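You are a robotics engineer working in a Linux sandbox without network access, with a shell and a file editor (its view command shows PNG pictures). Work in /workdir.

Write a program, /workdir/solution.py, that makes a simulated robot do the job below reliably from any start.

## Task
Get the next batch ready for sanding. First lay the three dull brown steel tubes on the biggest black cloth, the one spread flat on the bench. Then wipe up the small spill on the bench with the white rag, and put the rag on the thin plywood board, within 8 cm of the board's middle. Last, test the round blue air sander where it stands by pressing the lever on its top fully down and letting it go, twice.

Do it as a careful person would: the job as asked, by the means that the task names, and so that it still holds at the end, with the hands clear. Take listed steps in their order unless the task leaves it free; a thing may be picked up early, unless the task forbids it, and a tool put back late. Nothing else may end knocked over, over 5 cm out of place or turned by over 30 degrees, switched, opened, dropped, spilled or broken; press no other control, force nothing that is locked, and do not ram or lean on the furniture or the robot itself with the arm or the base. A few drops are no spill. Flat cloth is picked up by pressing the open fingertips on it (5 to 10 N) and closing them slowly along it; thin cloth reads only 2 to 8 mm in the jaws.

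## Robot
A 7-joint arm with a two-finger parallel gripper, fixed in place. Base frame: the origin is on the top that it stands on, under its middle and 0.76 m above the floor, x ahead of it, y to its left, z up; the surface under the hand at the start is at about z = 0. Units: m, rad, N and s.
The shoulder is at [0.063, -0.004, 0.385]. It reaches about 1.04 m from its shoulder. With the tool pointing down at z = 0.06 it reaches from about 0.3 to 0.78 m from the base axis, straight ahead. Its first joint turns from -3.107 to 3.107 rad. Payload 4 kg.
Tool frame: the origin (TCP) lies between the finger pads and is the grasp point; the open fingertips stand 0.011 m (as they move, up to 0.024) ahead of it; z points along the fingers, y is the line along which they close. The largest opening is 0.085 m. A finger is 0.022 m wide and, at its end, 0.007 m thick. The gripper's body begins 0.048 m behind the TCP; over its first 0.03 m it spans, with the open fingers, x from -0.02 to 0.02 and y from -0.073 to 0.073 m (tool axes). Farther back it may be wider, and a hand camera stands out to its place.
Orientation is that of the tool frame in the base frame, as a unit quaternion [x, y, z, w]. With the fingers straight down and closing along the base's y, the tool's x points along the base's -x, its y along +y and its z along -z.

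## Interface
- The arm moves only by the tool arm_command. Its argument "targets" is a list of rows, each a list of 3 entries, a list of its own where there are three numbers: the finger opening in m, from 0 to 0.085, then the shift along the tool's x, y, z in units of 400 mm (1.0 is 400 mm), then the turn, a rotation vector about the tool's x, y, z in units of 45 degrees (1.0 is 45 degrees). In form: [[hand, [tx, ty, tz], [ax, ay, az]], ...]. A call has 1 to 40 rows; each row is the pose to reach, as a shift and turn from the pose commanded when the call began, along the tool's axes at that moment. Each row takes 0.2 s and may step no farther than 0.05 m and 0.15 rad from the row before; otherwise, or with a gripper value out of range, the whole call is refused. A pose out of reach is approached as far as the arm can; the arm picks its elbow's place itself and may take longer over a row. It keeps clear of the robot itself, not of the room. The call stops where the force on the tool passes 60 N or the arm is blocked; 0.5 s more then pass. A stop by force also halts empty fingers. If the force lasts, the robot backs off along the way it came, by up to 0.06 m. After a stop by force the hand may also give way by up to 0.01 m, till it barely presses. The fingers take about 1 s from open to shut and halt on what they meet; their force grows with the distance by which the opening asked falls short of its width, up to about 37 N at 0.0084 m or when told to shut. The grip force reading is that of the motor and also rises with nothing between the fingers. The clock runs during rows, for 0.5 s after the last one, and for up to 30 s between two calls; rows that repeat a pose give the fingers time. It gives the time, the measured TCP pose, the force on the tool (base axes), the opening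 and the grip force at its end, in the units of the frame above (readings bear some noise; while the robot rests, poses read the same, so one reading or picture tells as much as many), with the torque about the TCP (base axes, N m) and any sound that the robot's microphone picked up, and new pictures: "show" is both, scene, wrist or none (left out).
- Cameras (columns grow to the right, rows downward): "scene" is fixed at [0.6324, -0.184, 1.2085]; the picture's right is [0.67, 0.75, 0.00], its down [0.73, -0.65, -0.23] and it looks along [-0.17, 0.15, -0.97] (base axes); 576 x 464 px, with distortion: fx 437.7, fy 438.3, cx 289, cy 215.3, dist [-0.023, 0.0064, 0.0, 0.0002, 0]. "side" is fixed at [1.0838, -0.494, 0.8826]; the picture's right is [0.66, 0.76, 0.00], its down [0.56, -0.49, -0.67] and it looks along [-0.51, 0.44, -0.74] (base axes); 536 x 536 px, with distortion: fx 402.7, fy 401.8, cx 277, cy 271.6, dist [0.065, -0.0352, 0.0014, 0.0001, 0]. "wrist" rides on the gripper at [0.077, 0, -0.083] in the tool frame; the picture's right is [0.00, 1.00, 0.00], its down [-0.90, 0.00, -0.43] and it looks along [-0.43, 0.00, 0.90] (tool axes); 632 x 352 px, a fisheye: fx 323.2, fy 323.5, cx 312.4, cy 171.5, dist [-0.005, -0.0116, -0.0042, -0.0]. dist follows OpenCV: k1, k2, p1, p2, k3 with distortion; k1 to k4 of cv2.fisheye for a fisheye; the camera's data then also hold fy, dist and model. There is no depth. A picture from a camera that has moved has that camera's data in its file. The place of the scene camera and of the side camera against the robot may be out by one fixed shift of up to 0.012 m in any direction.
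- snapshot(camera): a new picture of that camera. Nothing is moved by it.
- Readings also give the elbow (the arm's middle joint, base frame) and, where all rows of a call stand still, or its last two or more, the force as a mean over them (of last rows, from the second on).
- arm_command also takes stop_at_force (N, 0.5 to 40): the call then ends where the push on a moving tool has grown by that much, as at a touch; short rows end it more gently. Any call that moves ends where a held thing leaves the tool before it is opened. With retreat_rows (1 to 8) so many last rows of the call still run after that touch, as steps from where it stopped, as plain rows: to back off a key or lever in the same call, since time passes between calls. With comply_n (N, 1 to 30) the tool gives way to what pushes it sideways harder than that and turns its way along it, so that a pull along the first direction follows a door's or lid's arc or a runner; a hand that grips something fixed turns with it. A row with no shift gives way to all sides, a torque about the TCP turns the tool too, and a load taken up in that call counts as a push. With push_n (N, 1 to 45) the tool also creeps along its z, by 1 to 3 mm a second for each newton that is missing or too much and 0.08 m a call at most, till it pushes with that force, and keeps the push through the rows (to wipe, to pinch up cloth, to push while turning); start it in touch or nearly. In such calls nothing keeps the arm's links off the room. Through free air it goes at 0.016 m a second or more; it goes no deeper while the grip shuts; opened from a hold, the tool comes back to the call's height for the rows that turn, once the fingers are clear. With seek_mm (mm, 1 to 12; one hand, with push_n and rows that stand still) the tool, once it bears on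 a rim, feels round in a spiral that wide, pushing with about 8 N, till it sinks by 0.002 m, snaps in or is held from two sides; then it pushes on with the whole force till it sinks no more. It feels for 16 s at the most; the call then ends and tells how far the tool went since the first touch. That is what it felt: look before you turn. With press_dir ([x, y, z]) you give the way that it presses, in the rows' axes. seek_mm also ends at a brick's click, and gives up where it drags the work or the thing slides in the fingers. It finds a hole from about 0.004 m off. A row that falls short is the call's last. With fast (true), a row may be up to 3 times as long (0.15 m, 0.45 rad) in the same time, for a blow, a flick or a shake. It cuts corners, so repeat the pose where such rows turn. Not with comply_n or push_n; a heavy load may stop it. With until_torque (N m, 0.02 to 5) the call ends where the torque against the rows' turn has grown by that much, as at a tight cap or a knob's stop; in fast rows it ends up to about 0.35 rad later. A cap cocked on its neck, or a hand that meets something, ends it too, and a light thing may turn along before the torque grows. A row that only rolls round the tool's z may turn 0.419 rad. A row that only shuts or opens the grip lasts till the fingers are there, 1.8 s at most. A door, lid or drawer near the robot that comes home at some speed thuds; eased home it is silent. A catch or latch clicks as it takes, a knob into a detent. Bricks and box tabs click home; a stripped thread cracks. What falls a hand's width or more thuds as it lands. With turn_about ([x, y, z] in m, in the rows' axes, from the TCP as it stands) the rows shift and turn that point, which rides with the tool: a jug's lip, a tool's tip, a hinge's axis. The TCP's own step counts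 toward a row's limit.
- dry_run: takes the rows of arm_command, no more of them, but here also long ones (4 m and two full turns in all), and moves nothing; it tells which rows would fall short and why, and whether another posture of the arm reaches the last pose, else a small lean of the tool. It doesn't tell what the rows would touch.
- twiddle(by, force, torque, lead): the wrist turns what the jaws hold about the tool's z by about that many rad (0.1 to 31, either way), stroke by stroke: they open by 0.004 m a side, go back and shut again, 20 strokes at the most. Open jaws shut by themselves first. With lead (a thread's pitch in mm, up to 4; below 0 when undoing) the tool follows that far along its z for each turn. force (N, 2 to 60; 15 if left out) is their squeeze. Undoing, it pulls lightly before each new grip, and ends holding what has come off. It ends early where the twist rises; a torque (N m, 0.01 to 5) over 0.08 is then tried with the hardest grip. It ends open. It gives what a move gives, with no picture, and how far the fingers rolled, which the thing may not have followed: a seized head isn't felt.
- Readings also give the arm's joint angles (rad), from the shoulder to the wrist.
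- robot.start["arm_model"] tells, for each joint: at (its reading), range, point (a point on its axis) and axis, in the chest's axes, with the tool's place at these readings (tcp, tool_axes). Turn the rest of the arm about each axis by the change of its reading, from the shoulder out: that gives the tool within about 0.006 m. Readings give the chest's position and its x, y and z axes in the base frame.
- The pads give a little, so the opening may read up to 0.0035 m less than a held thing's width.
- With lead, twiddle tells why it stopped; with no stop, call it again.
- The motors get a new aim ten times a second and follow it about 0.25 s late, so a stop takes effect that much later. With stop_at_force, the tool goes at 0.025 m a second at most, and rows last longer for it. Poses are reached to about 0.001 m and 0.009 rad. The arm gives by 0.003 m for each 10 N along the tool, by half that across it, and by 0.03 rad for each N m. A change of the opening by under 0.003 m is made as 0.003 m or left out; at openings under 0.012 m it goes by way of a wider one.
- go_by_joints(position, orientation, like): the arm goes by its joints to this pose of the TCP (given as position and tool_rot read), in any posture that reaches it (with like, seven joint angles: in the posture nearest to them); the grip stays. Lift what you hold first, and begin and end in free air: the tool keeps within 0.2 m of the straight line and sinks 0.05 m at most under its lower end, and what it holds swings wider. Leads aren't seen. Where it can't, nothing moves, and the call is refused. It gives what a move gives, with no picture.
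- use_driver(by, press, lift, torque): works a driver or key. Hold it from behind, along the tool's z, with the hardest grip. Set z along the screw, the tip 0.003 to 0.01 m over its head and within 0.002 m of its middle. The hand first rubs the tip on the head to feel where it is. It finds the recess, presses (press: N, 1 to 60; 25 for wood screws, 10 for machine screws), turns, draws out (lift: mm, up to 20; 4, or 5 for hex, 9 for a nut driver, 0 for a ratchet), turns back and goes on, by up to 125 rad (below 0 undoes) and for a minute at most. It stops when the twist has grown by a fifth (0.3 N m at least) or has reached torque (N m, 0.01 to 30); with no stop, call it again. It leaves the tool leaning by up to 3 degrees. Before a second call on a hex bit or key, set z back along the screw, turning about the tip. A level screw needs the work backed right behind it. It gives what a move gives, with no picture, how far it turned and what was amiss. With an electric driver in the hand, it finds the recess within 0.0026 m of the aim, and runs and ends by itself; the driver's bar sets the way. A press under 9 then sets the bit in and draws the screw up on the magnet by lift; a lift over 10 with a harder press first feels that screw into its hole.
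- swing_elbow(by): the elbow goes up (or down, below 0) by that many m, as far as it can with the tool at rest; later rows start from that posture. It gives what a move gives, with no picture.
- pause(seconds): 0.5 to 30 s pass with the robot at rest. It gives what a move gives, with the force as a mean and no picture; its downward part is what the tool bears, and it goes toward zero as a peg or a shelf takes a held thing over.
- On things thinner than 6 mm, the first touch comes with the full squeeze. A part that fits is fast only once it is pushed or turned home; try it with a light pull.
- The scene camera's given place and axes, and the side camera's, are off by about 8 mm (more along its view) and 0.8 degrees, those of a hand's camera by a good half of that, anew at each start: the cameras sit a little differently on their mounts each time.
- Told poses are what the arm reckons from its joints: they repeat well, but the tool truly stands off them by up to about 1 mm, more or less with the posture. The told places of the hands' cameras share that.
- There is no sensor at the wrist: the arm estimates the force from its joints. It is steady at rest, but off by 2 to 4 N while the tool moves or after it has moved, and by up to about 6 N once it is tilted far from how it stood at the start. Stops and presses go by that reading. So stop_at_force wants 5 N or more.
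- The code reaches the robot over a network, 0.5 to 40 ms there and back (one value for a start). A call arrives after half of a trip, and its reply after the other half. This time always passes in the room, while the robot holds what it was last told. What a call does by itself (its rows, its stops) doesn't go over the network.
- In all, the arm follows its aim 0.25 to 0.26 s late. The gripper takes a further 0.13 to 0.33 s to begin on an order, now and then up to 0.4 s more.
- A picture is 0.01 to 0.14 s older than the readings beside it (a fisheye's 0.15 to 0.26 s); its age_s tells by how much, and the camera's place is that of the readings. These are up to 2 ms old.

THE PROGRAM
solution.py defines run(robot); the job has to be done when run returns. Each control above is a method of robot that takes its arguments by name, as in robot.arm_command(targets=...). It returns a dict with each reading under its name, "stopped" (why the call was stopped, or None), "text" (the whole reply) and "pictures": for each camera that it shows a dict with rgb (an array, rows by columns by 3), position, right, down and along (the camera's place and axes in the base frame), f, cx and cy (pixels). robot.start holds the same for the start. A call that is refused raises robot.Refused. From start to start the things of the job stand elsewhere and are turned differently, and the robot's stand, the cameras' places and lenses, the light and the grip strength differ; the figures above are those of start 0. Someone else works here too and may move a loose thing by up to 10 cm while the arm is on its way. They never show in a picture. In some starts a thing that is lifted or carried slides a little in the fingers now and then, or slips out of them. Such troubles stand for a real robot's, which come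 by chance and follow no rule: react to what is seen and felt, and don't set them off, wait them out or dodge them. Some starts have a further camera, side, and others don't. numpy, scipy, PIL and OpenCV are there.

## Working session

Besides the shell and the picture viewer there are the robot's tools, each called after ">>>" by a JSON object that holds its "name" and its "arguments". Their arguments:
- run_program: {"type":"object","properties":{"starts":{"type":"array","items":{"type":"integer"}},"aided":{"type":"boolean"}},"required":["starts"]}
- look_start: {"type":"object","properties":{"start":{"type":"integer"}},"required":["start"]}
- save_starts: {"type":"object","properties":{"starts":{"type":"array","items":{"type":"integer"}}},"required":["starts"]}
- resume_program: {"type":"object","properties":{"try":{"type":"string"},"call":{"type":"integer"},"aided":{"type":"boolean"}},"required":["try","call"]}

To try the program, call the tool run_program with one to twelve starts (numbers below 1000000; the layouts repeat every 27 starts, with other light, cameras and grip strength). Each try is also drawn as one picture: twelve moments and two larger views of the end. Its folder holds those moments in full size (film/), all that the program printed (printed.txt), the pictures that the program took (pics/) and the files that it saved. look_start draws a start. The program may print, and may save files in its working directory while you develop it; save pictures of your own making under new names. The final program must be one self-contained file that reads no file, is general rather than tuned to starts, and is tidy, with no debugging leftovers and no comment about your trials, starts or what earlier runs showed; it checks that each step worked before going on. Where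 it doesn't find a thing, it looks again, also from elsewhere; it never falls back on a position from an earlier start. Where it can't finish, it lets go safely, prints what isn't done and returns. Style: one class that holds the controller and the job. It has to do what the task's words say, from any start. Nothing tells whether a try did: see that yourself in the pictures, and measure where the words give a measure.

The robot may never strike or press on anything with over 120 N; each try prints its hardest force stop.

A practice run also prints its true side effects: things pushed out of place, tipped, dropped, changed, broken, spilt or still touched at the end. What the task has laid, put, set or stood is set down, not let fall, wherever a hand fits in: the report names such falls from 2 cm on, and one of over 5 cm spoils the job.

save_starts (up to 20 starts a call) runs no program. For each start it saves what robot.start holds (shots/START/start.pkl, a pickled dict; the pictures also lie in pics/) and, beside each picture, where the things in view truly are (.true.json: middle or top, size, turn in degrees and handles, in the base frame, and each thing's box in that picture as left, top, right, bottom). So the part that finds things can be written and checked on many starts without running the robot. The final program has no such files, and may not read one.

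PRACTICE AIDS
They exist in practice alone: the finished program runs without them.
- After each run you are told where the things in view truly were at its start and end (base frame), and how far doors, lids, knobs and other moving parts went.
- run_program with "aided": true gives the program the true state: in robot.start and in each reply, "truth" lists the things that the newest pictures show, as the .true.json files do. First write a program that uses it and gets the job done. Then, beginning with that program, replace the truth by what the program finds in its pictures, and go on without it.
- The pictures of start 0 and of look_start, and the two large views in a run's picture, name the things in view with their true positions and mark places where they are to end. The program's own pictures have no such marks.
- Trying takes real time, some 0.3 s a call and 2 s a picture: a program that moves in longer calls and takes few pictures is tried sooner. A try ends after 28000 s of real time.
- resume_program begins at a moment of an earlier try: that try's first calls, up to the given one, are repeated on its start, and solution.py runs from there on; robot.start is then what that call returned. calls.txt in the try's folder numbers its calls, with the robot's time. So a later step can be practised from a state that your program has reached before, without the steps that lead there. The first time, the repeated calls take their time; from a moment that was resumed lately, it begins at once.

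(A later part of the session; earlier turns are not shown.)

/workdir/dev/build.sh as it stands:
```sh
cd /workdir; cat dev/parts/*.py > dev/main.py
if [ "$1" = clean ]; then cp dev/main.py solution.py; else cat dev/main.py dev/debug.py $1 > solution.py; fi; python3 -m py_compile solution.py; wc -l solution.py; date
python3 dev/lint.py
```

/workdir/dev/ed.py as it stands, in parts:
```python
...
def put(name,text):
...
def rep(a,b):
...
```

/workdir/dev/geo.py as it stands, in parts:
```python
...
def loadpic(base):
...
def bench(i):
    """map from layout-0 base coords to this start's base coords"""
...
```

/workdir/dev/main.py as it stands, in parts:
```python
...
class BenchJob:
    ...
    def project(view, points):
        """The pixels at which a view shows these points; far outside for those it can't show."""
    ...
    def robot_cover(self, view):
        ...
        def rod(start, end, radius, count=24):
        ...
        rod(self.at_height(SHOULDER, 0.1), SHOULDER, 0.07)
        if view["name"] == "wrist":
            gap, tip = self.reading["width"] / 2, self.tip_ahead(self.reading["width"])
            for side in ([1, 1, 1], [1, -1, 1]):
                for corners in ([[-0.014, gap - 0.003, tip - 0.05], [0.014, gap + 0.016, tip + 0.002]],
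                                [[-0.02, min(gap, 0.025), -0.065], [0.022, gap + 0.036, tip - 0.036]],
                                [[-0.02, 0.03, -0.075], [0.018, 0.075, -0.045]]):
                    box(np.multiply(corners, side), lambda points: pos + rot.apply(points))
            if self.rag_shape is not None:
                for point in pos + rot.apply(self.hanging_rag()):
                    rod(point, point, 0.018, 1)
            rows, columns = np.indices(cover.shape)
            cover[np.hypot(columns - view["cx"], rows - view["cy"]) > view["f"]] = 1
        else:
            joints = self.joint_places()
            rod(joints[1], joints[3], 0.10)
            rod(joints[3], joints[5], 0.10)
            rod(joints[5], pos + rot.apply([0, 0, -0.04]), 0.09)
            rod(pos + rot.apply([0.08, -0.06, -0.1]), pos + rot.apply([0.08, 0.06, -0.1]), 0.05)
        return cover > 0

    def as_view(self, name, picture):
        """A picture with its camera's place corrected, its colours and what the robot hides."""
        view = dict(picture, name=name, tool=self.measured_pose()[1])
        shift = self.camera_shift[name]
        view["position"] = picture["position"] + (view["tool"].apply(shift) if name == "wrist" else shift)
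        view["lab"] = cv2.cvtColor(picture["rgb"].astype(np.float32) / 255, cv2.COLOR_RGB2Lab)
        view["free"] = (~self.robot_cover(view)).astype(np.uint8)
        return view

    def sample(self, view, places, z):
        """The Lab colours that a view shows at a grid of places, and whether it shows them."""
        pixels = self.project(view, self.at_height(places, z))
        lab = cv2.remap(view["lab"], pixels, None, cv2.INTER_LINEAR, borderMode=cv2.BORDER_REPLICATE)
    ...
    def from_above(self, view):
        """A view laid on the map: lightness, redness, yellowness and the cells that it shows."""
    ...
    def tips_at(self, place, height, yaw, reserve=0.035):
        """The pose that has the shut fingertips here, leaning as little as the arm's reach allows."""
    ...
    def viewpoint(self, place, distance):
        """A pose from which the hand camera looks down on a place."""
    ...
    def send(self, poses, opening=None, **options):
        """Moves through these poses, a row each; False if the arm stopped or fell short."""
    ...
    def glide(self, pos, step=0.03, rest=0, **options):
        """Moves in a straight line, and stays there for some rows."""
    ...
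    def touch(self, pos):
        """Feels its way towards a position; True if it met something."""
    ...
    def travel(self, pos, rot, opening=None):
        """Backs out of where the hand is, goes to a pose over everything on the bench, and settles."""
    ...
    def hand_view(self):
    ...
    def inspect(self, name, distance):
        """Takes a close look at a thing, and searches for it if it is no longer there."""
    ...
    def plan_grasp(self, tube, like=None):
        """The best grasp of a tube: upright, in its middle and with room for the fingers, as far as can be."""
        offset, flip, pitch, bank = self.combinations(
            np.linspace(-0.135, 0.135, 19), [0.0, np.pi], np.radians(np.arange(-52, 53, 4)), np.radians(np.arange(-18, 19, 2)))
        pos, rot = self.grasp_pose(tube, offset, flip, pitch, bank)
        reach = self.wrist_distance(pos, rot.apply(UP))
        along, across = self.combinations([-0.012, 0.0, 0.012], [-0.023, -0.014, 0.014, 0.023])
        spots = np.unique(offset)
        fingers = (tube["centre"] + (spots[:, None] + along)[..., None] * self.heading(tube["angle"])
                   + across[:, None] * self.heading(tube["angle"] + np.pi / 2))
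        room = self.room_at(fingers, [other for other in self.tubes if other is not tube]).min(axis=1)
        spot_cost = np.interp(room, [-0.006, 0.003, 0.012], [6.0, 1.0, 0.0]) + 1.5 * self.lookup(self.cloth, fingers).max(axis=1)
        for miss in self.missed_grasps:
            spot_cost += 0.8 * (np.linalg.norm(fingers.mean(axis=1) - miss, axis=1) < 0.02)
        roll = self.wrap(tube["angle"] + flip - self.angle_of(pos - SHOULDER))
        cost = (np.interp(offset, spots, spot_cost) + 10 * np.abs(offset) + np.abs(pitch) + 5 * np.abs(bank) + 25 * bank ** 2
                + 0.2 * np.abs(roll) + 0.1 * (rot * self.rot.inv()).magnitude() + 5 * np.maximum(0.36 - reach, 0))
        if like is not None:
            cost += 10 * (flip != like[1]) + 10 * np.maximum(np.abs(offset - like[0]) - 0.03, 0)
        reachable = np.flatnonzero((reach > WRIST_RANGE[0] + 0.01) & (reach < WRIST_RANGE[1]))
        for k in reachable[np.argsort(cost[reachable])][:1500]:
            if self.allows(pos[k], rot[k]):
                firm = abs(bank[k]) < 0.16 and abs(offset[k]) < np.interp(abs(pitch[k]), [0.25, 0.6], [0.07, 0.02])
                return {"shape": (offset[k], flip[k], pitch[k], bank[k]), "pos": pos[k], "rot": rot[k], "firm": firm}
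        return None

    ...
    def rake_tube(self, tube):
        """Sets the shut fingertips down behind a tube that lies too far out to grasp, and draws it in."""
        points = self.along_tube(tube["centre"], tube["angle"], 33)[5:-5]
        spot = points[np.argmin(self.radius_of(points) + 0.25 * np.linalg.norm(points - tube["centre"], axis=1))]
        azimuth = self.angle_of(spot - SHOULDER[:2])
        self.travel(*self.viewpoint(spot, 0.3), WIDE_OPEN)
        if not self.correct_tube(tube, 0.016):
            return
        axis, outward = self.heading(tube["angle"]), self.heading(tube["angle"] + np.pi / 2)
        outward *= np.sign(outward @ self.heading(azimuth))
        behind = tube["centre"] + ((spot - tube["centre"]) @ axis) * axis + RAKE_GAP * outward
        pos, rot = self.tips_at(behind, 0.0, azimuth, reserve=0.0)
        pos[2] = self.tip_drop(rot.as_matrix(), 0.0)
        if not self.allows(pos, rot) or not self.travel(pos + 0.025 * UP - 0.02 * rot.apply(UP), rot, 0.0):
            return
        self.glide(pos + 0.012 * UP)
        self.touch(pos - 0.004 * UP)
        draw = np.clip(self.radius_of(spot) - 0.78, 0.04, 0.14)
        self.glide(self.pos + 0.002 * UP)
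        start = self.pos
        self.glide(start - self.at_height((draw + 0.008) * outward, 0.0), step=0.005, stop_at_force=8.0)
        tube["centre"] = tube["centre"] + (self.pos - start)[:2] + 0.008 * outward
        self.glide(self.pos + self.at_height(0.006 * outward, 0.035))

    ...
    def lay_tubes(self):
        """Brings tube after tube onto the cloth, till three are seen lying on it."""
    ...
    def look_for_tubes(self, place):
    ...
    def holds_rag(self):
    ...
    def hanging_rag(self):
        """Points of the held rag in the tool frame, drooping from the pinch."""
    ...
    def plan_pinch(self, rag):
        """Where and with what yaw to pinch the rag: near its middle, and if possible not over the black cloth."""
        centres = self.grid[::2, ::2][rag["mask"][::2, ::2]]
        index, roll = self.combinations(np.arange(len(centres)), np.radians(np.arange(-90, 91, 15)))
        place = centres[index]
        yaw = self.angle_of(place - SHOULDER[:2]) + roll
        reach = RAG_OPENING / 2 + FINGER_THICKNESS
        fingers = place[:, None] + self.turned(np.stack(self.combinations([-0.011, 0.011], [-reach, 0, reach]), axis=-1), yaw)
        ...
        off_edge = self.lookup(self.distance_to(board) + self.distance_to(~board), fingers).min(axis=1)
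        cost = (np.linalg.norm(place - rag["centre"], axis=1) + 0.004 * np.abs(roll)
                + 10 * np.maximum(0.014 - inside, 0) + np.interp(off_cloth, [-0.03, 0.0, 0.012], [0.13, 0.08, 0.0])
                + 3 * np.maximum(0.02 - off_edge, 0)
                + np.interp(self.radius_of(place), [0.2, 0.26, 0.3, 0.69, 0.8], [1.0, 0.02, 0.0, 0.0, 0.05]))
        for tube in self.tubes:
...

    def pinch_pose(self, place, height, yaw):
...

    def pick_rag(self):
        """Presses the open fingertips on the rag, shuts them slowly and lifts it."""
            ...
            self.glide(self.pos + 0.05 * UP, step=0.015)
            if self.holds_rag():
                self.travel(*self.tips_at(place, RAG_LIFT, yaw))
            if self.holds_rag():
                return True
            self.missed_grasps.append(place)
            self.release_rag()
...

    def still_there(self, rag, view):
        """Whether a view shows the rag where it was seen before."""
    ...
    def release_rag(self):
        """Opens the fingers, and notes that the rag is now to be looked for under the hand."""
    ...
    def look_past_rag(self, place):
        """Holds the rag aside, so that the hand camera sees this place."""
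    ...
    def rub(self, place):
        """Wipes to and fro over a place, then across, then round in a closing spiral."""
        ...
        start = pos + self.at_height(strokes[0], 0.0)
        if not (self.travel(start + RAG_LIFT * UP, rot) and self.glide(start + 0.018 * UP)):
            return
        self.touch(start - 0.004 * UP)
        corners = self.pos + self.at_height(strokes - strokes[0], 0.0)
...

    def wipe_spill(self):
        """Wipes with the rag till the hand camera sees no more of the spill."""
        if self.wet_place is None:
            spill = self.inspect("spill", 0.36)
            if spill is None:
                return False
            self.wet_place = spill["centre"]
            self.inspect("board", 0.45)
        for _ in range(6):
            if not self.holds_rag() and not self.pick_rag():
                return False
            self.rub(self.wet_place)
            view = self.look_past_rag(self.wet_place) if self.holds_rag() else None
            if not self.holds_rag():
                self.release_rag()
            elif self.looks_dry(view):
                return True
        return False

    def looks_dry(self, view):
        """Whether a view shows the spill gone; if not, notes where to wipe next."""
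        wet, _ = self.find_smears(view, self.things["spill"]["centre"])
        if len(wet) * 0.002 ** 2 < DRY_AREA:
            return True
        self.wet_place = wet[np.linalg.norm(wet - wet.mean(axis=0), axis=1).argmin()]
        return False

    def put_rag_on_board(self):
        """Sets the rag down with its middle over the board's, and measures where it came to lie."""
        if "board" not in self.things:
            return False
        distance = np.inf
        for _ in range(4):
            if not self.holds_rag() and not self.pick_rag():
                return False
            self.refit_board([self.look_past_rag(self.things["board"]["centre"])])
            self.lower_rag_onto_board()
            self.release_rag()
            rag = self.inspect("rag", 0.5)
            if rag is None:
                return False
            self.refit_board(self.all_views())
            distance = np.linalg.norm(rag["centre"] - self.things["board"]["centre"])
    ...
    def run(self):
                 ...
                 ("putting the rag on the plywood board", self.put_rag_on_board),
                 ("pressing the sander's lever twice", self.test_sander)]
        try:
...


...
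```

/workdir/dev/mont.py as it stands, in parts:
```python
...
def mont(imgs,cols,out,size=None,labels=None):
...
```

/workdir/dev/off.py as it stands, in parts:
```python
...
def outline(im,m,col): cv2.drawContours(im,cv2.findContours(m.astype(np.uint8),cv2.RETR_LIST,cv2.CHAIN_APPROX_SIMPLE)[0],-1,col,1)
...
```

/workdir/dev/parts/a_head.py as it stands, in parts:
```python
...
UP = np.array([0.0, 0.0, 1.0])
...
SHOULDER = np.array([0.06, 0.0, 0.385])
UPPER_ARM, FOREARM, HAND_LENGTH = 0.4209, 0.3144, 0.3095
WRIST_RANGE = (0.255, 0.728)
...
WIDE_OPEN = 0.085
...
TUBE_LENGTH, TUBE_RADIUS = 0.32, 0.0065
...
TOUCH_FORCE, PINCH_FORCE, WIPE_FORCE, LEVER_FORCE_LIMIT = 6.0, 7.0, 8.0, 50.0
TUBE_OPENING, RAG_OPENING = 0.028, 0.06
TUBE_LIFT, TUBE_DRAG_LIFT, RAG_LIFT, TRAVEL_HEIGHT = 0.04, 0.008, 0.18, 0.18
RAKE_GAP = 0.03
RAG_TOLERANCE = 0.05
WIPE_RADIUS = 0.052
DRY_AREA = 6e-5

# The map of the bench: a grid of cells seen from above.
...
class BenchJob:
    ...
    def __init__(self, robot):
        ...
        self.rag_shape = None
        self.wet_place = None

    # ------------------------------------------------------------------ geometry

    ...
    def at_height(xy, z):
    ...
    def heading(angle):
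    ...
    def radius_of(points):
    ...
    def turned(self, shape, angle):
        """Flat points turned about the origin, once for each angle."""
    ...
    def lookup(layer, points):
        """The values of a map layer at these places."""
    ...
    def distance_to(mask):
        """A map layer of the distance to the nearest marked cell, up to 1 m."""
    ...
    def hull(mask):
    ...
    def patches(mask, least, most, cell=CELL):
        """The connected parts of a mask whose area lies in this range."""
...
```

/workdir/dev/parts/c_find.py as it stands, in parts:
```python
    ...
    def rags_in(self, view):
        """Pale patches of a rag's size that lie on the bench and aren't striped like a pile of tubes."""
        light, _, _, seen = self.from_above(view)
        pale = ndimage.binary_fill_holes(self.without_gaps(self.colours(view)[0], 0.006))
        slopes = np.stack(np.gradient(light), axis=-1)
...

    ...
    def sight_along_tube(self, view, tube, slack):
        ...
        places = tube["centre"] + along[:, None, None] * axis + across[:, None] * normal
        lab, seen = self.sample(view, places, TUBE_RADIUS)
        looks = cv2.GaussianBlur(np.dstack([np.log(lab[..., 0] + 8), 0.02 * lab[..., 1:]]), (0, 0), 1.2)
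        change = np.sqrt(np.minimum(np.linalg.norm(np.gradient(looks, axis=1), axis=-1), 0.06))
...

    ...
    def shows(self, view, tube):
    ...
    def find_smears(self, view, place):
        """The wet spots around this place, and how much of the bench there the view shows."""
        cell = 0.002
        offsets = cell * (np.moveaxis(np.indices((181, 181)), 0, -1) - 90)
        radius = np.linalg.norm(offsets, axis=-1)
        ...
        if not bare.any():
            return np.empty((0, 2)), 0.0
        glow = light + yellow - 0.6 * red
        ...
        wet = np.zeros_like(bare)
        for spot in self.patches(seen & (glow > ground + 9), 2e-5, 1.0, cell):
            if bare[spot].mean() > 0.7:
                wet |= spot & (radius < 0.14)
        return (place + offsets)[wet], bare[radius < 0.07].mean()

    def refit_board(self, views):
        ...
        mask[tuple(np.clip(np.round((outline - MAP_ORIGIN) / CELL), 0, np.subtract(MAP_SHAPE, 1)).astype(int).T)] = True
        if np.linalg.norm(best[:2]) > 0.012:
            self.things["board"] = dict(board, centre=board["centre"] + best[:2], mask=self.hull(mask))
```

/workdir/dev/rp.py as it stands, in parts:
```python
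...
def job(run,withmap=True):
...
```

```bash
cd /workdir/dev && python3 - <<'EOF'
from ed import *
rep('UPPER_ARM, FOREARM, HAND_LENGTH = 0.4209, 0.3144, 0.3095','HAND_LENGTH = 0.3095')
rep('light, _, _, seen = self.from_above(view)\n','light = self.from_above(view)[0]\n')
rep('''        lab, seen = self.sample(view, places, TUBE_RADIUS)
        shade = np.clip(''','''        lab, _ = self.sample(view, places, TUBE_RADIUS)
        shade = np.clip(''')
rep('np.radians(np.arange(-18, 19, 2))','np.radians(np.arange(-14, 15, 2))')
rep('''        draw = np.clip(self.radius_of(spot) - 0.78, 0.04, 0.14)
        self.glide(self.pos + 0.002 * UP)
''','''        draw = np.clip(self.radius_of(spot) - 0.785, 0.03, 0.14)
        self.glide(self.at_height(self.pos, self.reading["position"][2] + 0.0005))
''')
rep('''            if self.rag_shape is not None:
                for point in pos + rot.apply(self.hanging_rag()):
                    rod(point, point, 0.018, 1)
''','''            if self.rag_shape is not None:
                cover |= self.held_rag_in(view, self.project(view, pos + rot.apply([0.0, 0.0, tip + 0.01])))
''')
rep('''            rod(pos + rot.apply([0.08, -0.06, -0.1]), pos + rot.apply([0.08, 0.06, -0.1]), 0.05)
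        return cover > 0
''','''            rod(pos + rot.apply([0.08, -0.06, -0.1]), pos + rot.apply([0.08, 0.06, -0.1]), 0.05)
            if self.rag_shape is not None:
                rod(pos - 0.07 * UP, pos - 0.11 * UP, 0.11)
        return cover > 0

    @staticmethod
    def held_rag_in(view, pinch):
        """The pixels of the pale thing that hangs from the pinch in a view of the hand camera."""
        light, red, yellow = cv2.split(cv2.GaussianBlur(view["lab"], (0, 0), 1.5))
        _, labels = cv2.connectedComponents(((light > 45) & (red < 9) & (yellow < 0.4 * light)).astype(np.uint8))
        rows, columns = np.indices(labels.shape)
        near = labels[np.hypot(columns - pinch[0], rows - pinch[1]) < 45]
        rag = ndimage.binary_fill_holes(np.isin(labels, near[near > 0]))
        return cv2.dilate(rag.astype(np.uint8), np.ones((41, 41), np.uint8))
''')
rep('for spot in self.patches(seen & (glow > ground + 9), 2e-5, 1.0, cell):','for spot in self.patches(glow > ground + 9, 2e-5, 1.0, cell):')
put('hanging_rag','')
rep('''                + 10 * np.maximum(0.014 - inside, 0) + np.interp(off_cloth, [-0.03, 0.0, 0.012], [0.13, 0.08, 0.0])
''','''                + 0.02 * np.abs(self.heading(yaw) @ lengthwise) + 20 * np.maximum(0.014 - inside, 0)
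                + np.interp(off_cloth, [-0.03, 0.0, CLOTH_MARGIN], [0.35, 0.25, 0.0])
''')
rep('''        cost = (np.linalg.norm(place - rag["centre"], axis=1) + 0.004''','''        lengthwise = np.linalg.eigh(np.cov(centres.T))[1][:, 1]
        cost = (np.linalg.norm(place - rag["centre"], axis=1) + 0.004''')
rep('RAKE_GAP = 0.03\n','RAKE_GAP = 0.03\nCLOTH_MARGIN = 0.05\n')
put('pick_rag','''
    def pinch(self, rag, place, yaw):
        """Presses the open fingertips on the rag and shuts them slowly; False if it has been moved meanwhile."""
        pos, rot = self.pinch_pose(place, 0.0, yaw)
        self.travel(pos + 0.07 * UP, rot, RAG_OPENING)
        if not self.still_there(rag, self.hand_view()):
            return False
        self.glide(pos + 0.025 * UP)
        self.touch(pos - 0.012 * UP)
        openings = [*np.linspace(RAG_OPENING, 0.015, 6)[1:], 0.0, 0.0, 0.0, 0.0]
        self.send([(self.pos, self.rot)] * len(openings), openings, push_n=PINCH_FORCE)
        self.rag_shape = self.turned(self.grid[::4, ::4][rag["mask"][::4, ::4]] - place, -yaw)
        return True

    def pick_rag(self):
        """Lifts the rag by its middle. A pinch there would take the black cloth along if that lies
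        underneath, so in that case the rag is first drawn off it by its edge."""
        draws = 0
        for _ in range(7):
            rag = self.inspect("rag", 0.48)
            if rag is None:
                return False
            place, yaw = self.plan_pinch(rag)
            if not self.pinch(rag, place, yaw):
                continue
            lead = place - rag["centre"]
            over_cloth = self.lookup(self.distance_to(self.hull(self.cloth)), rag["centre"]) < CLOTH_MARGIN
            if self.holds_rag() and over_cloth and np.linalg.norm(lead) > 0.035 and draws < 3:
                draws += 1
                self.glide(self.pos + 0.02 * UP, step=0.01)
                self.glide(self.pos + self.at_height(1.15 * lead, -0.012), step=0.015)
                self.release_rag()
                continue
            self.glide(self.pos + 0.05 * UP, step=0.015)
            if self.holds_rag():
                self.travel(*self.tips_at(place, RAG_LIFT, yaw))
            if self.holds_rag():
                return True
            self.missed_grasps.append(place)
            self.release_rag()
        return False
''')
put('wipe_spill','''
    def wipe_spill(self):
        """Wipes with the rag till the hand camera sees no more of the spill."""
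        if self.wet_place is None:
            spill = self.inspect("spill", 0.36)
            if spill is None:
                return False
            self.wet_place = spill["centre"]
            self.inspect("board", 0.45)
        for _ in range(6):
            if not self.holds_rag() and not self.pick_rag():
                return False
            rubbed = self.rub(self.wet_place)
            view = self.look_past_rag(self.things["spill"]["centre"]) if self.holds_rag() else None
            if not self.holds_rag():
                self.release_rag()
            elif rubbed and self.looks_dry(view):
                return True
        return False
''')
put('looks_dry','''
    def looks_dry(self, view):
        """Whether a view shows the spill gone; if not, notes where to wipe next.
        A spot that has outlasted three wipes is a mark in the bench."""
        wet = self.find_smears(view, self.things["spill"]["centre"])
        wipes = (np.linalg.norm(wet[:, None] - np.reshape(self.wiped, (-1, 2)), axis=-1) < WIPE_RADIUS).sum(axis=1)
        wet = wet[wipes < 3]
        if len(wet) * SMEAR_CELL ** 2 < DRY_AREA:
            return True
        self.wet_place = wet[np.linalg.norm(wet - wet.mean(axis=0), axis=1).argmin()]
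        return False

    def check_work(self):
        """Looks over the bench and the cloth with the hand free, and makes good what is amiss."""
        for _ in range(3):
            self.travel(*self.viewpoint(self.things["spill"]["centre"], 0.4), WIDE_OPEN)
            if self.looks_dry(self.hand_view()):
                self.look_for_tubes(self.grid[self.cloth].mean(axis=0))
                return self.lay_tubes()
            if not (self.wipe_spill() and self.put_rag_on_board()):
                break
        return False
''')
rep('''and self.glide(start + 0.018 * UP)):
            return
''','''and self.glide(start + 0.018 * UP)):
            return False
''')
rep('''        if self.holds_rag():
            self.send(rows, push_n=WIPE_FORCE, press_dir=rot.inv().apply(-UP).tolist())
        if self.holds_rag():
            self.glide(self.pos + RAG_LIFT * UP)
''','''        rubbed = self.holds_rag() and self.send(rows, push_n=WIPE_FORCE, press_dir=rot.inv().apply(-UP).tolist())
        if rubbed:
            self.wiped.append(place)
        if self.holds_rag():
            self.glide(self.pos + RAG_LIFT * UP)
        return rubbed
''')
rep('        self.wet_place = None\n','        self.wet_place = None\n        self.wiped = []\n')
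rep('DRY_AREA = 6e-5\n','SMEAR_CELL, DRY_AREA = 0.002, 6e-5\n')
rep('''        """The wet spots around this place, and how much of the bench there the view shows."""
        cell = 0.002
        offsets = cell * (''','''        """The wet spots that a view shows on the bare bench around this place."""
        offsets = SMEAR_CELL * (''')
rep('return np.empty((0, 2)), 0.0','return np.empty((0, 2))')
rep('ground + 9, 2e-5, 1.0, cell)','ground + 9, 2e-5, 1.0, SMEAR_CELL)')
rep('return (place + offsets)[wet], bare[radius < 0.07].mean()','return (place + offsets)[wet]')
rep('''                 ("pressing the sander's''','''                 ("making sure that the bench is dry and the tubes are in place", self.check_work),
                 ("pressing the sander's''')
rep('''        if np.linalg.norm(best[:2]) > 0.012:
''','''        support = self.lookup(evidence, outline)
        if np.linalg.norm(best[:2]) > 0.012 and (support > 0.3).mean() > 0.2 and (support < -0.3).mean() < 0.15:
''')
EOF
ls ../runs/004_start0/pics | head -40 | tr '\n' ' '; cat > t8.py <<'EOF'
from rp import *
j=job('007_start0'); ims=[]
def ov(v,wet):
    im=v['rgb'][...,::-1].copy(); outline(im,v['free']==0,(0,255,0))
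    for p in j.project(v,j.at_height(wet,0.0)).reshape(-1,2): cv2.circle(im,p.astype(int).tolist(),0,(255,0,255),-1)
    return im
for n in (66,85,87,104):
    v=view(j,n); wet=j.find_smears(v,j.things['spill']['centre']); print(n,len(wet)); ims.append(ov(v,wet))
for f in sorted(glob.glob('/workdir/runs/00[45]_start0/pics/*wrist.json')):
    p=loadpic(f[:-5]); 
    Rm=np.array([-0.9026*p['down']-0.4305*p['along'],p['right'],-0.4305*p['down']+0.9026*p['along']]).T; R=Rotation.from_matrix(Rm)
    j.reading=dict(j.reading,position=p['position']-R.apply([.077,0,-.083]),tool_rot=R.as_quat(),width=0.002); j.rag_shape=np.zeros((1,2))
    v=j.as_view('wrist',p); wet=j.find_smears(v,j.things['spill']['centre']); print(f[-30:],len(wet)); ims.append(ov(v,wet))
mont(ims[:12],3,'/workdir/view/a.jpg',size=(500,279))
EOF
python3 t8.py
```

```text
031_scene.json 031_scene.png 031_wrist.json 031_wrist.png 033_scene.json 033_scene.png 033_wrist.json 033_wrist.png 034_scene.json 034_scene.png 034_wrist.json 034_wrist.png 035_scene.json 035_scene.png 035_wrist.json 035_wrist.png 036_scene.json 036_scene.png 036_wrist.json 036_wrist.png 038_scene.json 038_scene.png 038_wrist.json 038_wrist.png 043_scene.json 043_scene.png 043_wrist.json 043_wrist.png 044_scene.json 044_scene.png 044_wrist.json 044_wrist.png 045_wrist.json 045_wrist.png 053_scene.json 053_scene.png 053_wrist.json 053_wrist.png 054_wrist.json 054_wrist.png 66 869
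85 0
87 0
104 0
004_start0/pics/031_wrist.json 0
004_start0/pics/033_wrist.json 0
004_start0/pics/034_wrist.json 0
004_start0/pics/035_wrist.json 0
004_start0/pics/036_wrist.json 0
004_start0/pics/038_wrist.json 0
004_start0/pics/043_wrist.json 0
004_start0/pics/044_wrist.json 110
004_start0/pics/045_wrist.json 0
004_start0/pics/053_wrist.json 0
004_start0/pics/054_wrist.json 0
005_start0/pics/032_wrist.json 0
005_start0/pics/034_wrist.json 690
005_start0/pics/041_wrist.json 0
005_start0/pics/047_wrist.json 132
005_start0/pics/054_wrist.json 0
```

View /workdir/view/a.jpg

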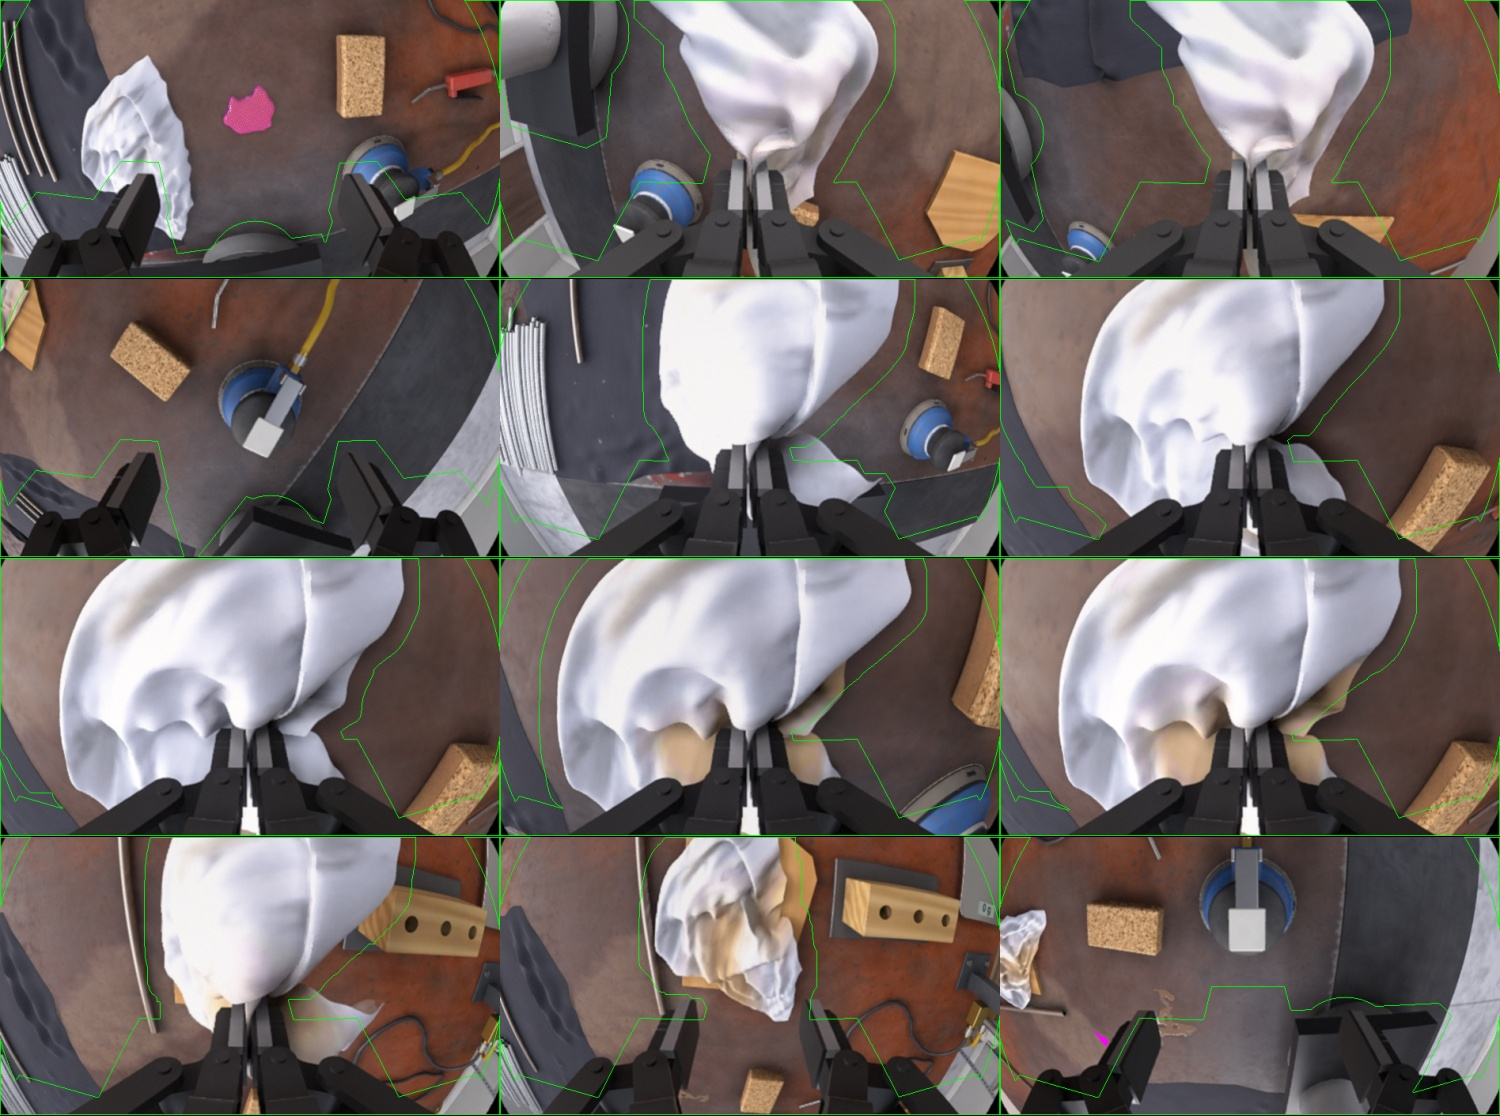

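```bash
cd /workdir && bash dev/build.sh && wc -l dev/parts/*.py && cat dev/parts/a_head.py dev/parts/b_cam.py
```

```text
1398 solution.py
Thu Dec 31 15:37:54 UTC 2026
UNDEFINED run {'refusal'}

  155 dev/parts/a_head.py
  162 dev/parts/b_cam.py
  319 dev/parts/c_find.py
  206 dev/parts/d_move.py
  219 dev/parts/e_tubes.py
  216 dev/parts/f_rag.py
   77 dev/parts/g_sander.py
 1354 total
"""Gets a sanding bench ready: tubes onto the cloth, spill wiped, rag onto the board, sander tested."""

import cv2
import numpy as np
from scipy import ndimage
from scipy.spatial.transform import Rotation

UP = np.array([0.0, 0.0, 1.0])
DOWN = Rotation.from_rotvec([np.pi, 0.0, 0.0])

# The robot, in its base frame.
SHOULDER = np.array([0.06, 0.0, 0.385])
HAND_LENGTH = 0.3095
WRIST_RANGE = (0.255, 0.728)
PLATE = np.array([[-0.10, -0.125, 0.065], [0.122, 0.225, 0.102]])
FOOT, FOOT_RADIUS = np.array([0.0, 0.0]), 0.125
MAST = np.array([-0.06, 0.17])
WIDE_OPEN = 0.085
FINGER_WIDTH, FINGER_THICKNESS = 0.022, 0.007
ROLL_LIMIT = 2.2
HAND_OUTLINE = np.array(
    [[x * i, y * k, z] for x, y, z in ((0.014, 0.036, -0.012), (0.02, 0.062, -0.05), (0.02, 0.073, -0.08),
                                      (0.038, 0.04, -0.07), (0.042, 0.042, -0.15))
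     for i in (-1, 1) for k in (-1, 0, 1)]
    + [[x, y, -0.08] for x in (0.06, 0.105) for y in (-0.06, -0.03, 0.0, 0.03, 0.06)])

# The things of the job.
TUBE_COUNT = 3
TUBE_LENGTH, TUBE_RADIUS = 0.32, 0.0065
BOARD_TOP = 0.009
SANDER_SKIRT_HEIGHT = 0.035
LEVER_PAD_HEIGHT, LEVER_TRAVEL = 0.113, 0.014

# How they are handled.
TOUCH_FORCE, PINCH_FORCE, WIPE_FORCE, LEVER_FORCE_LIMIT = 6.0, 7.0, 8.0, 50.0
TUBE_OPENING, RAG_OPENING = 0.028, 0.06
TUBE_LIFT, TUBE_DRAG_LIFT, RAG_LIFT, TRAVEL_HEIGHT = 0.04, 0.008, 0.18, 0.18
RAKE_GAP = 0.03
CLOTH_MARGIN = 0.05
RAG_TOLERANCE = 0.05
WIPE_RADIUS = 0.052
SMEAR_CELL, DRY_AREA = 0.002, 6e-5

# The map of the bench: a grid of cells seen from above.
CELL = 0.004
MAP_ORIGIN = np.array([-0.40, -1.12])
MAP_SHAPE = (420, 560)
FIRST_SURVEY = [(-0.9, 0.45), (0.0, 0.6), (0.9, 0.5)]
WIDE_SURVEY = [(-1.4, 0.45), (-0.6, 0.62), (-0.2, 0.35), (0.15, 0.8), (0.7, 0.7), (1.3, 0.42)]


class BenchJob:
    """The arm's controller, its sight and the job."""

    def __init__(self, robot):
        self.robot = robot
        self.reading = robot.start
        self.pos = np.array(robot.start["position"], float)
        self.rot = Rotation.from_quat(robot.start["tool_rot"])
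        self.opening = WIDE_OPEN
        self.camera_shift = {name: np.zeros(3) for name in robot.start["pictures"]}
        self.grid = MAP_ORIGIN + CELL * np.moveaxis(np.indices(MAP_SHAPE), 0, -1)
        self.cloth = np.zeros(MAP_SHAPE, bool)
        self.clutter = np.zeros(MAP_SHAPE, bool)
        self.things = {}
        self.tubes = []
        self.missed_grasps = []
        self.rag_shape = None
        self.wet_place = None
        self.wiped = []

    # ------------------------------------------------------------------ geometry

    @staticmethod
    def at_height(xy, z):
        xy = np.asarray(xy, float)[..., :2]
        return np.concatenate([xy, np.full(xy.shape[:-1] + (1,), z)], axis=-1)

    @staticmethod
    def heading(angle):
        return np.stack([np.cos(angle), np.sin(angle)], axis=-1)

    @staticmethod
    def angle_of(vector):
        return np.arctan2(vector[..., 1], vector[..., 0])

    @staticmethod
    def wrap(angle, period=2 * np.pi):
        return (angle + period / 2) % period - period / 2

    @staticmethod
    def radius_of(points):
        return np.linalg.norm(np.asarray(points)[..., :2] - SHOULDER[:2], axis=-1)

    @staticmethod
    def yaw(angle):
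        return Rotation.from_rotvec(np.multiply.outer(angle, UP))

    def turned(self, shape, angle):
        """Flat points turned about the origin, once for each angle."""
        return (shape[:, :1] * self.heading(angle)[..., None, :]
                + shape[:, 1:] * self.heading(angle + np.pi / 2)[..., None, :])

    @staticmethod
    def combinations(*values):
        return [axis.ravel() for axis in np.meshgrid(*values, indexing="ij")]

    @staticmethod
    def lookup(layer, points):
        """The values of a map layer at these places."""
        cells = (np.asarray(points)[..., :2] - MAP_ORIGIN) / CELL
        values = ndimage.map_coordinates(np.asarray(layer, np.float32), cells.reshape(-1, 2).T,
                                         order=1, mode="nearest")
        return values.reshape(cells.shape[:-1])

    @staticmethod
    def distance_to(mask):
        """A map layer of the distance to the nearest marked cell, up to 1 m."""
        cells = cv2.distanceTransform((~mask).astype(np.uint8), cv2.DIST_L2, 5)
        return np.minimum(cells * CELL, 1.0)

    def grown(self, mask, margin):
        return self.distance_to(mask) <= margin

    def without_specks(self, mask, radius):
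        return self.grown(~self.grown(~mask, radius), radius)

    def without_gaps(self, mask, radius):
        return ~self.without_specks(~mask, radius)

    @staticmethod
    def hull(mask):
        filled = np.zeros(mask.shape, np.uint8)
        if mask.any():
            cv2.fillConvexPoly(filled, cv2.convexHull(cv2.findNonZero(mask.astype(np.uint8))), 1)
        return filled > 0

    @staticmethod
    def patches(mask, least, most, cell=CELL):
        """The connected parts of a mask whose area lies in this range."""
        count, labels, stats, _ = cv2.connectedComponentsWithStats(mask.astype(np.uint8))
        return [labels == k for k in range(1, count)
                if least <= stats[k, cv2.CC_STAT_AREA] * cell ** 2 <= most]

    def along_tube(self, centre, angle, count=17):
        steps = np.linspace(-0.5, 0.5, count)[:, None] * TUBE_LENGTH
        return np.asarray(centre)[..., None, :] + steps * self.heading(angle)[..., None, :]

    def distance_to_tube(self, points, tube):
        """How far these places are from a tube's axis."""
        axis = self.heading(tube["angle"])
        offset = np.asarray(points)[..., :2] - tube["centre"]
        along = np.clip(offset @ axis, -TUBE_LENGTH / 2, TUBE_LENGTH / 2)
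        return np.linalg.norm(offset - along[..., None] * axis, axis=-1)

    # ------------------------------------------------------------------ cameras

    @staticmethod
    def project(view, points):
        """The pixels at which a view shows these points; far outside for those it can't show."""
        offset = np.asarray(points, float) - view["position"]
        x, y, z = offset @ view["right"], offset @ view["down"], offset @ view["along"]
        k = view.get("dist", np.zeros(5))
        if view.get("model") == "fisheye":
            radius = np.hypot(x, y) + 1e-12
            angle = np.arctan2(radius, z)
            t = angle * angle
            scale = angle * (1 + t * (k[0] + t * (k[1] + t * (k[2] + t * k[3])))) / radius
            u, v, ahead = x * scale, y * scale, angle < 1.4
        else:
            a, b = x / np.maximum(z, 1e-3), y / np.maximum(z, 1e-3)
            t = np.minimum(a * a + b * b, 1.5)
            scale = 1 + t * (k[0] + t * (k[1] + t * k[4]))
            u = a * scale + 2 * k[2] * a * b + k[3] * (t + 2 * a * a)
            v = b * scale + 2 * k[3] * a * b + k[2] * (t + 2 * b * b)
            ahead = z > 0.05
        pixels = np.stack([view["f"] * u + view["cx"],
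                           view.get("fy", view["f"]) * v + view["cy"]], axis=-1)
        return np.where(ahead[..., None], pixels, -9999.0).astype(np.float32)

    def joint_places(self):
        """Where the arm's joints are now."""
        model = self.robot.start["arm_model"]
        points, axes = np.array(model["point"], float), np.array(model["axis"], float)
        for k, turn in enumerate(np.subtract(self.reading["joint angles"], model["at"])):
            rotation = Rotation.from_rotvec(axes[k] * turn)
            points[k:] = points[k] + rotation.apply(points[k:] - points[k])
            axes[k:] = rotation.apply(axes[k:])
        return points + self.reading["chest position"]

    def robot_cover(self, view):
        """The pixels of a view that the robot, or the rag in its hand, may hide."""
        cover = np.zeros(view["rgb"].shape[:2], np.uint8)
        pos, rot = self.measured_pose()

        def box(corners, place=lambda points: points):
            points = np.stack(self.combinations(*np.linspace(*corners, 4).T), axis=-1)
            pixels = self.project(view, place(points))
            pixels = pixels[pixels[:, 0] > -9000].astype(np.int32)
            if len(pixels):
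                cv2.fillConvexPoly(cover, cv2.convexHull(pixels), 1)

        def rod(start, end, radius, count=24):
            points = np.linspace(start, end, count)
            for point, pixel in zip(points, self.project(view, points)):
                offset = point - view["position"]
                depth = np.linalg.norm(offset) if view["name"] == "wrist" else offset @ view["along"]
                if pixel[0] > -9000:
                    cv2.circle(cover, pixel.astype(int).tolist(), int(view["f"] * radius / depth), 1, -1)

        box(PLATE + [[-0.015, -0.015, 0.0], [0.015, 0.015, 0.0]])
        rod(self.at_height(FOOT, 0.0), self.at_height(FOOT, 0.02), FOOT_RADIUS - 0.02)
        rod(self.at_height(MAST, 0.1), self.at_height(MAST, 1.0), 0.05)
        rod(self.at_height(SHOULDER, 0.1), SHOULDER, 0.07)
        if view["name"] == "wrist":
            gap, tip = self.reading["width"] / 2, self.tip_ahead(self.reading["width"])
            for side in ([1, 1, 1], [1, -1, 1]):
                for corners in ([[-0.014, gap - 0.003, tip - 0.05], [0.014, gap + 0.016, tip + 0.002]],
                                [[-0.02, min(gap, 0.025), -0.065], [0.022, gap + 0.036, tip - 0.036]],
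                                [[-0.02, 0.03, -0.075], [0.018, 0.075, -0.045]]):
                    box(np.multiply(corners, side), lambda points: pos + rot.apply(points))
            if self.rag_shape is not None:
                cover |= self.held_rag_in(view, self.project(view, pos + rot.apply([0.0, 0.0, tip + 0.01])))
            rows, columns = np.indices(cover.shape)
            cover[np.hypot(columns - view["cx"], rows - view["cy"]) > view["f"]] = 1
        else:
            joints = self.joint_places()
            rod(joints[1], joints[3], 0.10)
            rod(joints[3], joints[5], 0.10)
            rod(joints[5], pos + rot.apply([0, 0, -0.04]), 0.09)
            rod(pos + rot.apply([0.08, -0.06, -0.1]), pos + rot.apply([0.08, 0.06, -0.1]), 0.05)
            if self.rag_shape is not None:
                rod(pos - 0.07 * UP, pos - 0.11 * UP, 0.11)
        return cover > 0

    @staticmethod
    def held_rag_in(view, pinch):
        """The pixels of the pale thing that hangs from the pinch in a view of the hand camera."""
        light, red, yellow = cv2.split(cv2.GaussianBlur(view["lab"], (0, 0), 1.5))
        _, labels = cv2.connectedComponents(((light > 45) & (red < 9) & (yellow < 0.4 * light)).astype(np.uint8))
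        rows, columns = np.indices(labels.shape)
        near = labels[np.hypot(columns - pinch[0], rows - pinch[1]) < 45]
        rag = ndimage.binary_fill_holes(np.isin(labels, near[near > 0]))
        return cv2.dilate(rag.astype(np.uint8), np.ones((41, 41), np.uint8))

    def as_view(self, name, picture):
        """A picture with its camera's place corrected, its colours and what the robot hides."""
        view = dict(picture, name=name, tool=self.measured_pose()[1])
        shift = self.camera_shift[name]
        view["position"] = picture["position"] + (view["tool"].apply(shift) if name == "wrist" else shift)
        view["lab"] = cv2.cvtColor(picture["rgb"].astype(np.float32) / 255, cv2.COLOR_RGB2Lab)
        view["free"] = (~self.robot_cover(view)).astype(np.uint8)
        return view

    def sample(self, view, places, z):
        """The Lab colours that a view shows at a grid of places, and whether it shows them."""
        pixels = self.project(view, self.at_height(places, z))
        lab = cv2.remap(view["lab"], pixels, None, cv2.INTER_LINEAR, borderMode=cv2.BORDER_REPLICATE)
        seen = cv2.remap(view["free"], pixels, None, cv2.INTER_NEAREST) > 0
        slant = np.linalg.norm(places - view["position"][:2], axis=-1) / (view["position"][2] - z)
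        return lab, seen & (slant < 1.8)

    def from_above(self, view):
        """A view laid on the map: lightness, redness, yellowness and the cells that it shows."""
        if "map" not in view:
            lab, seen = self.sample(view, self.grid, 0.006)
            view["map"] = (*cv2.split(cv2.GaussianBlur(lab, (0, 0), 0.7)), seen)
        return view["map"]

    def sharpness(self, view, places):
        """A weight for what a view shows of these places: more for near and steep sight."""
        distance = np.linalg.norm(self.at_height(places, 0.0) - view["position"], axis=-1)
        return (view["f"] / 400) ** 2 * view["position"][2] / distance ** 3

    def calibrate_hand_camera(self, views):
        """Finds how the hand camera sits on its mount from the outline of the open finger pads."""
        shade = np.mean([np.log(view["rgb"].mean(axis=2) + 15) for view in views], axis=0)
        shade = cv2.GaussianBlur(shade, (0, 0), 0.8)
        x, y, z = FINGER_WIDTH / 2, WIDE_OPEN / 2, self.tip_ahead(WIDE_OPEN)
        edges = (([x, y + 0.0013, z - 0.024], [x, y + 0.0013, z], [1, 0, 0]),
                 ([x, y, z], [-x, y, z], [0, 0, 1]),
                 ([-x, y, z], [-x, y, z - 0.02], [-1, 0, 0]))
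        pairs = np.array([[(np.linspace(start, end, 12)[1:-1] + reach * np.array(outward)) * [1, side, 1]
                           for start, end, outward in edges for side in (-1, 1)]
                          for reach in (-0.0014, 0.0014)]).reshape(2, -1, 3)
        pos, rot = self.measured_pose()
        best = np.zeros(3)
        for span, count in ((0.0132, 23), (0.001, 9)):
            shifts = best + np.stack(self.combinations(*[np.linspace(-span, span, count)] * 3), axis=-1)
            pixels = self.project(views[-1], pos + (pairs - shifts[:, None, None]) @ rot.as_matrix().T)
            values = ndimage.map_coordinates(shade, [pixels[..., 1], pixels[..., 0]], order=1, mode="nearest")
            best = shifts[np.tanh((values[:, 1] - values[:, 0]) / 0.6).mean(axis=1).argmax()]
        self.camera_shift["wrist"] += best
        for view in views:
            view["position"] = view["position"] + view["tool"].apply(best)

    def calibrate_fixed_camera(self, name, views):
        """Shifts a fixed camera till its views of the bench agree with the hand camera's."""
        def mosaic(camera):
            chosen = [view for view in views if view["name"] == camera]
            weights = [self.from_above(view)[3] * self.sharpness(view, self.grid) ** 2 for view in chosen]
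            total = np.sum(weights, axis=0)
            yellow = sum(weight * self.from_above(view)[2] for weight, view in zip(weights, chosen))
            yellow = yellow / np.maximum(total, 1e-9)
            detail = cv2.GaussianBlur(yellow, (0, 0), 1.5) - cv2.GaussianBlur(yellow, (0, 0), 4)
            return (detail * ~self.grown(total == 0, 0.03)).astype(np.float32)

        reach = 14
        match = cv2.matchTemplate(mosaic("wrist"), mosaic(name)[reach:-reach, reach:-reach], cv2.TM_CCORR_NORMED)
        if match.max() > 0.15:
            shift = self.at_height((np.array(np.unravel_index(match.argmax(), match.shape)) - reach) * CELL, 0.0)
            self.camera_shift[name] += shift
            for view in views:
                if view["name"] == name:
                    view["position"] = view["position"] + shift
                    del view["map"]
```

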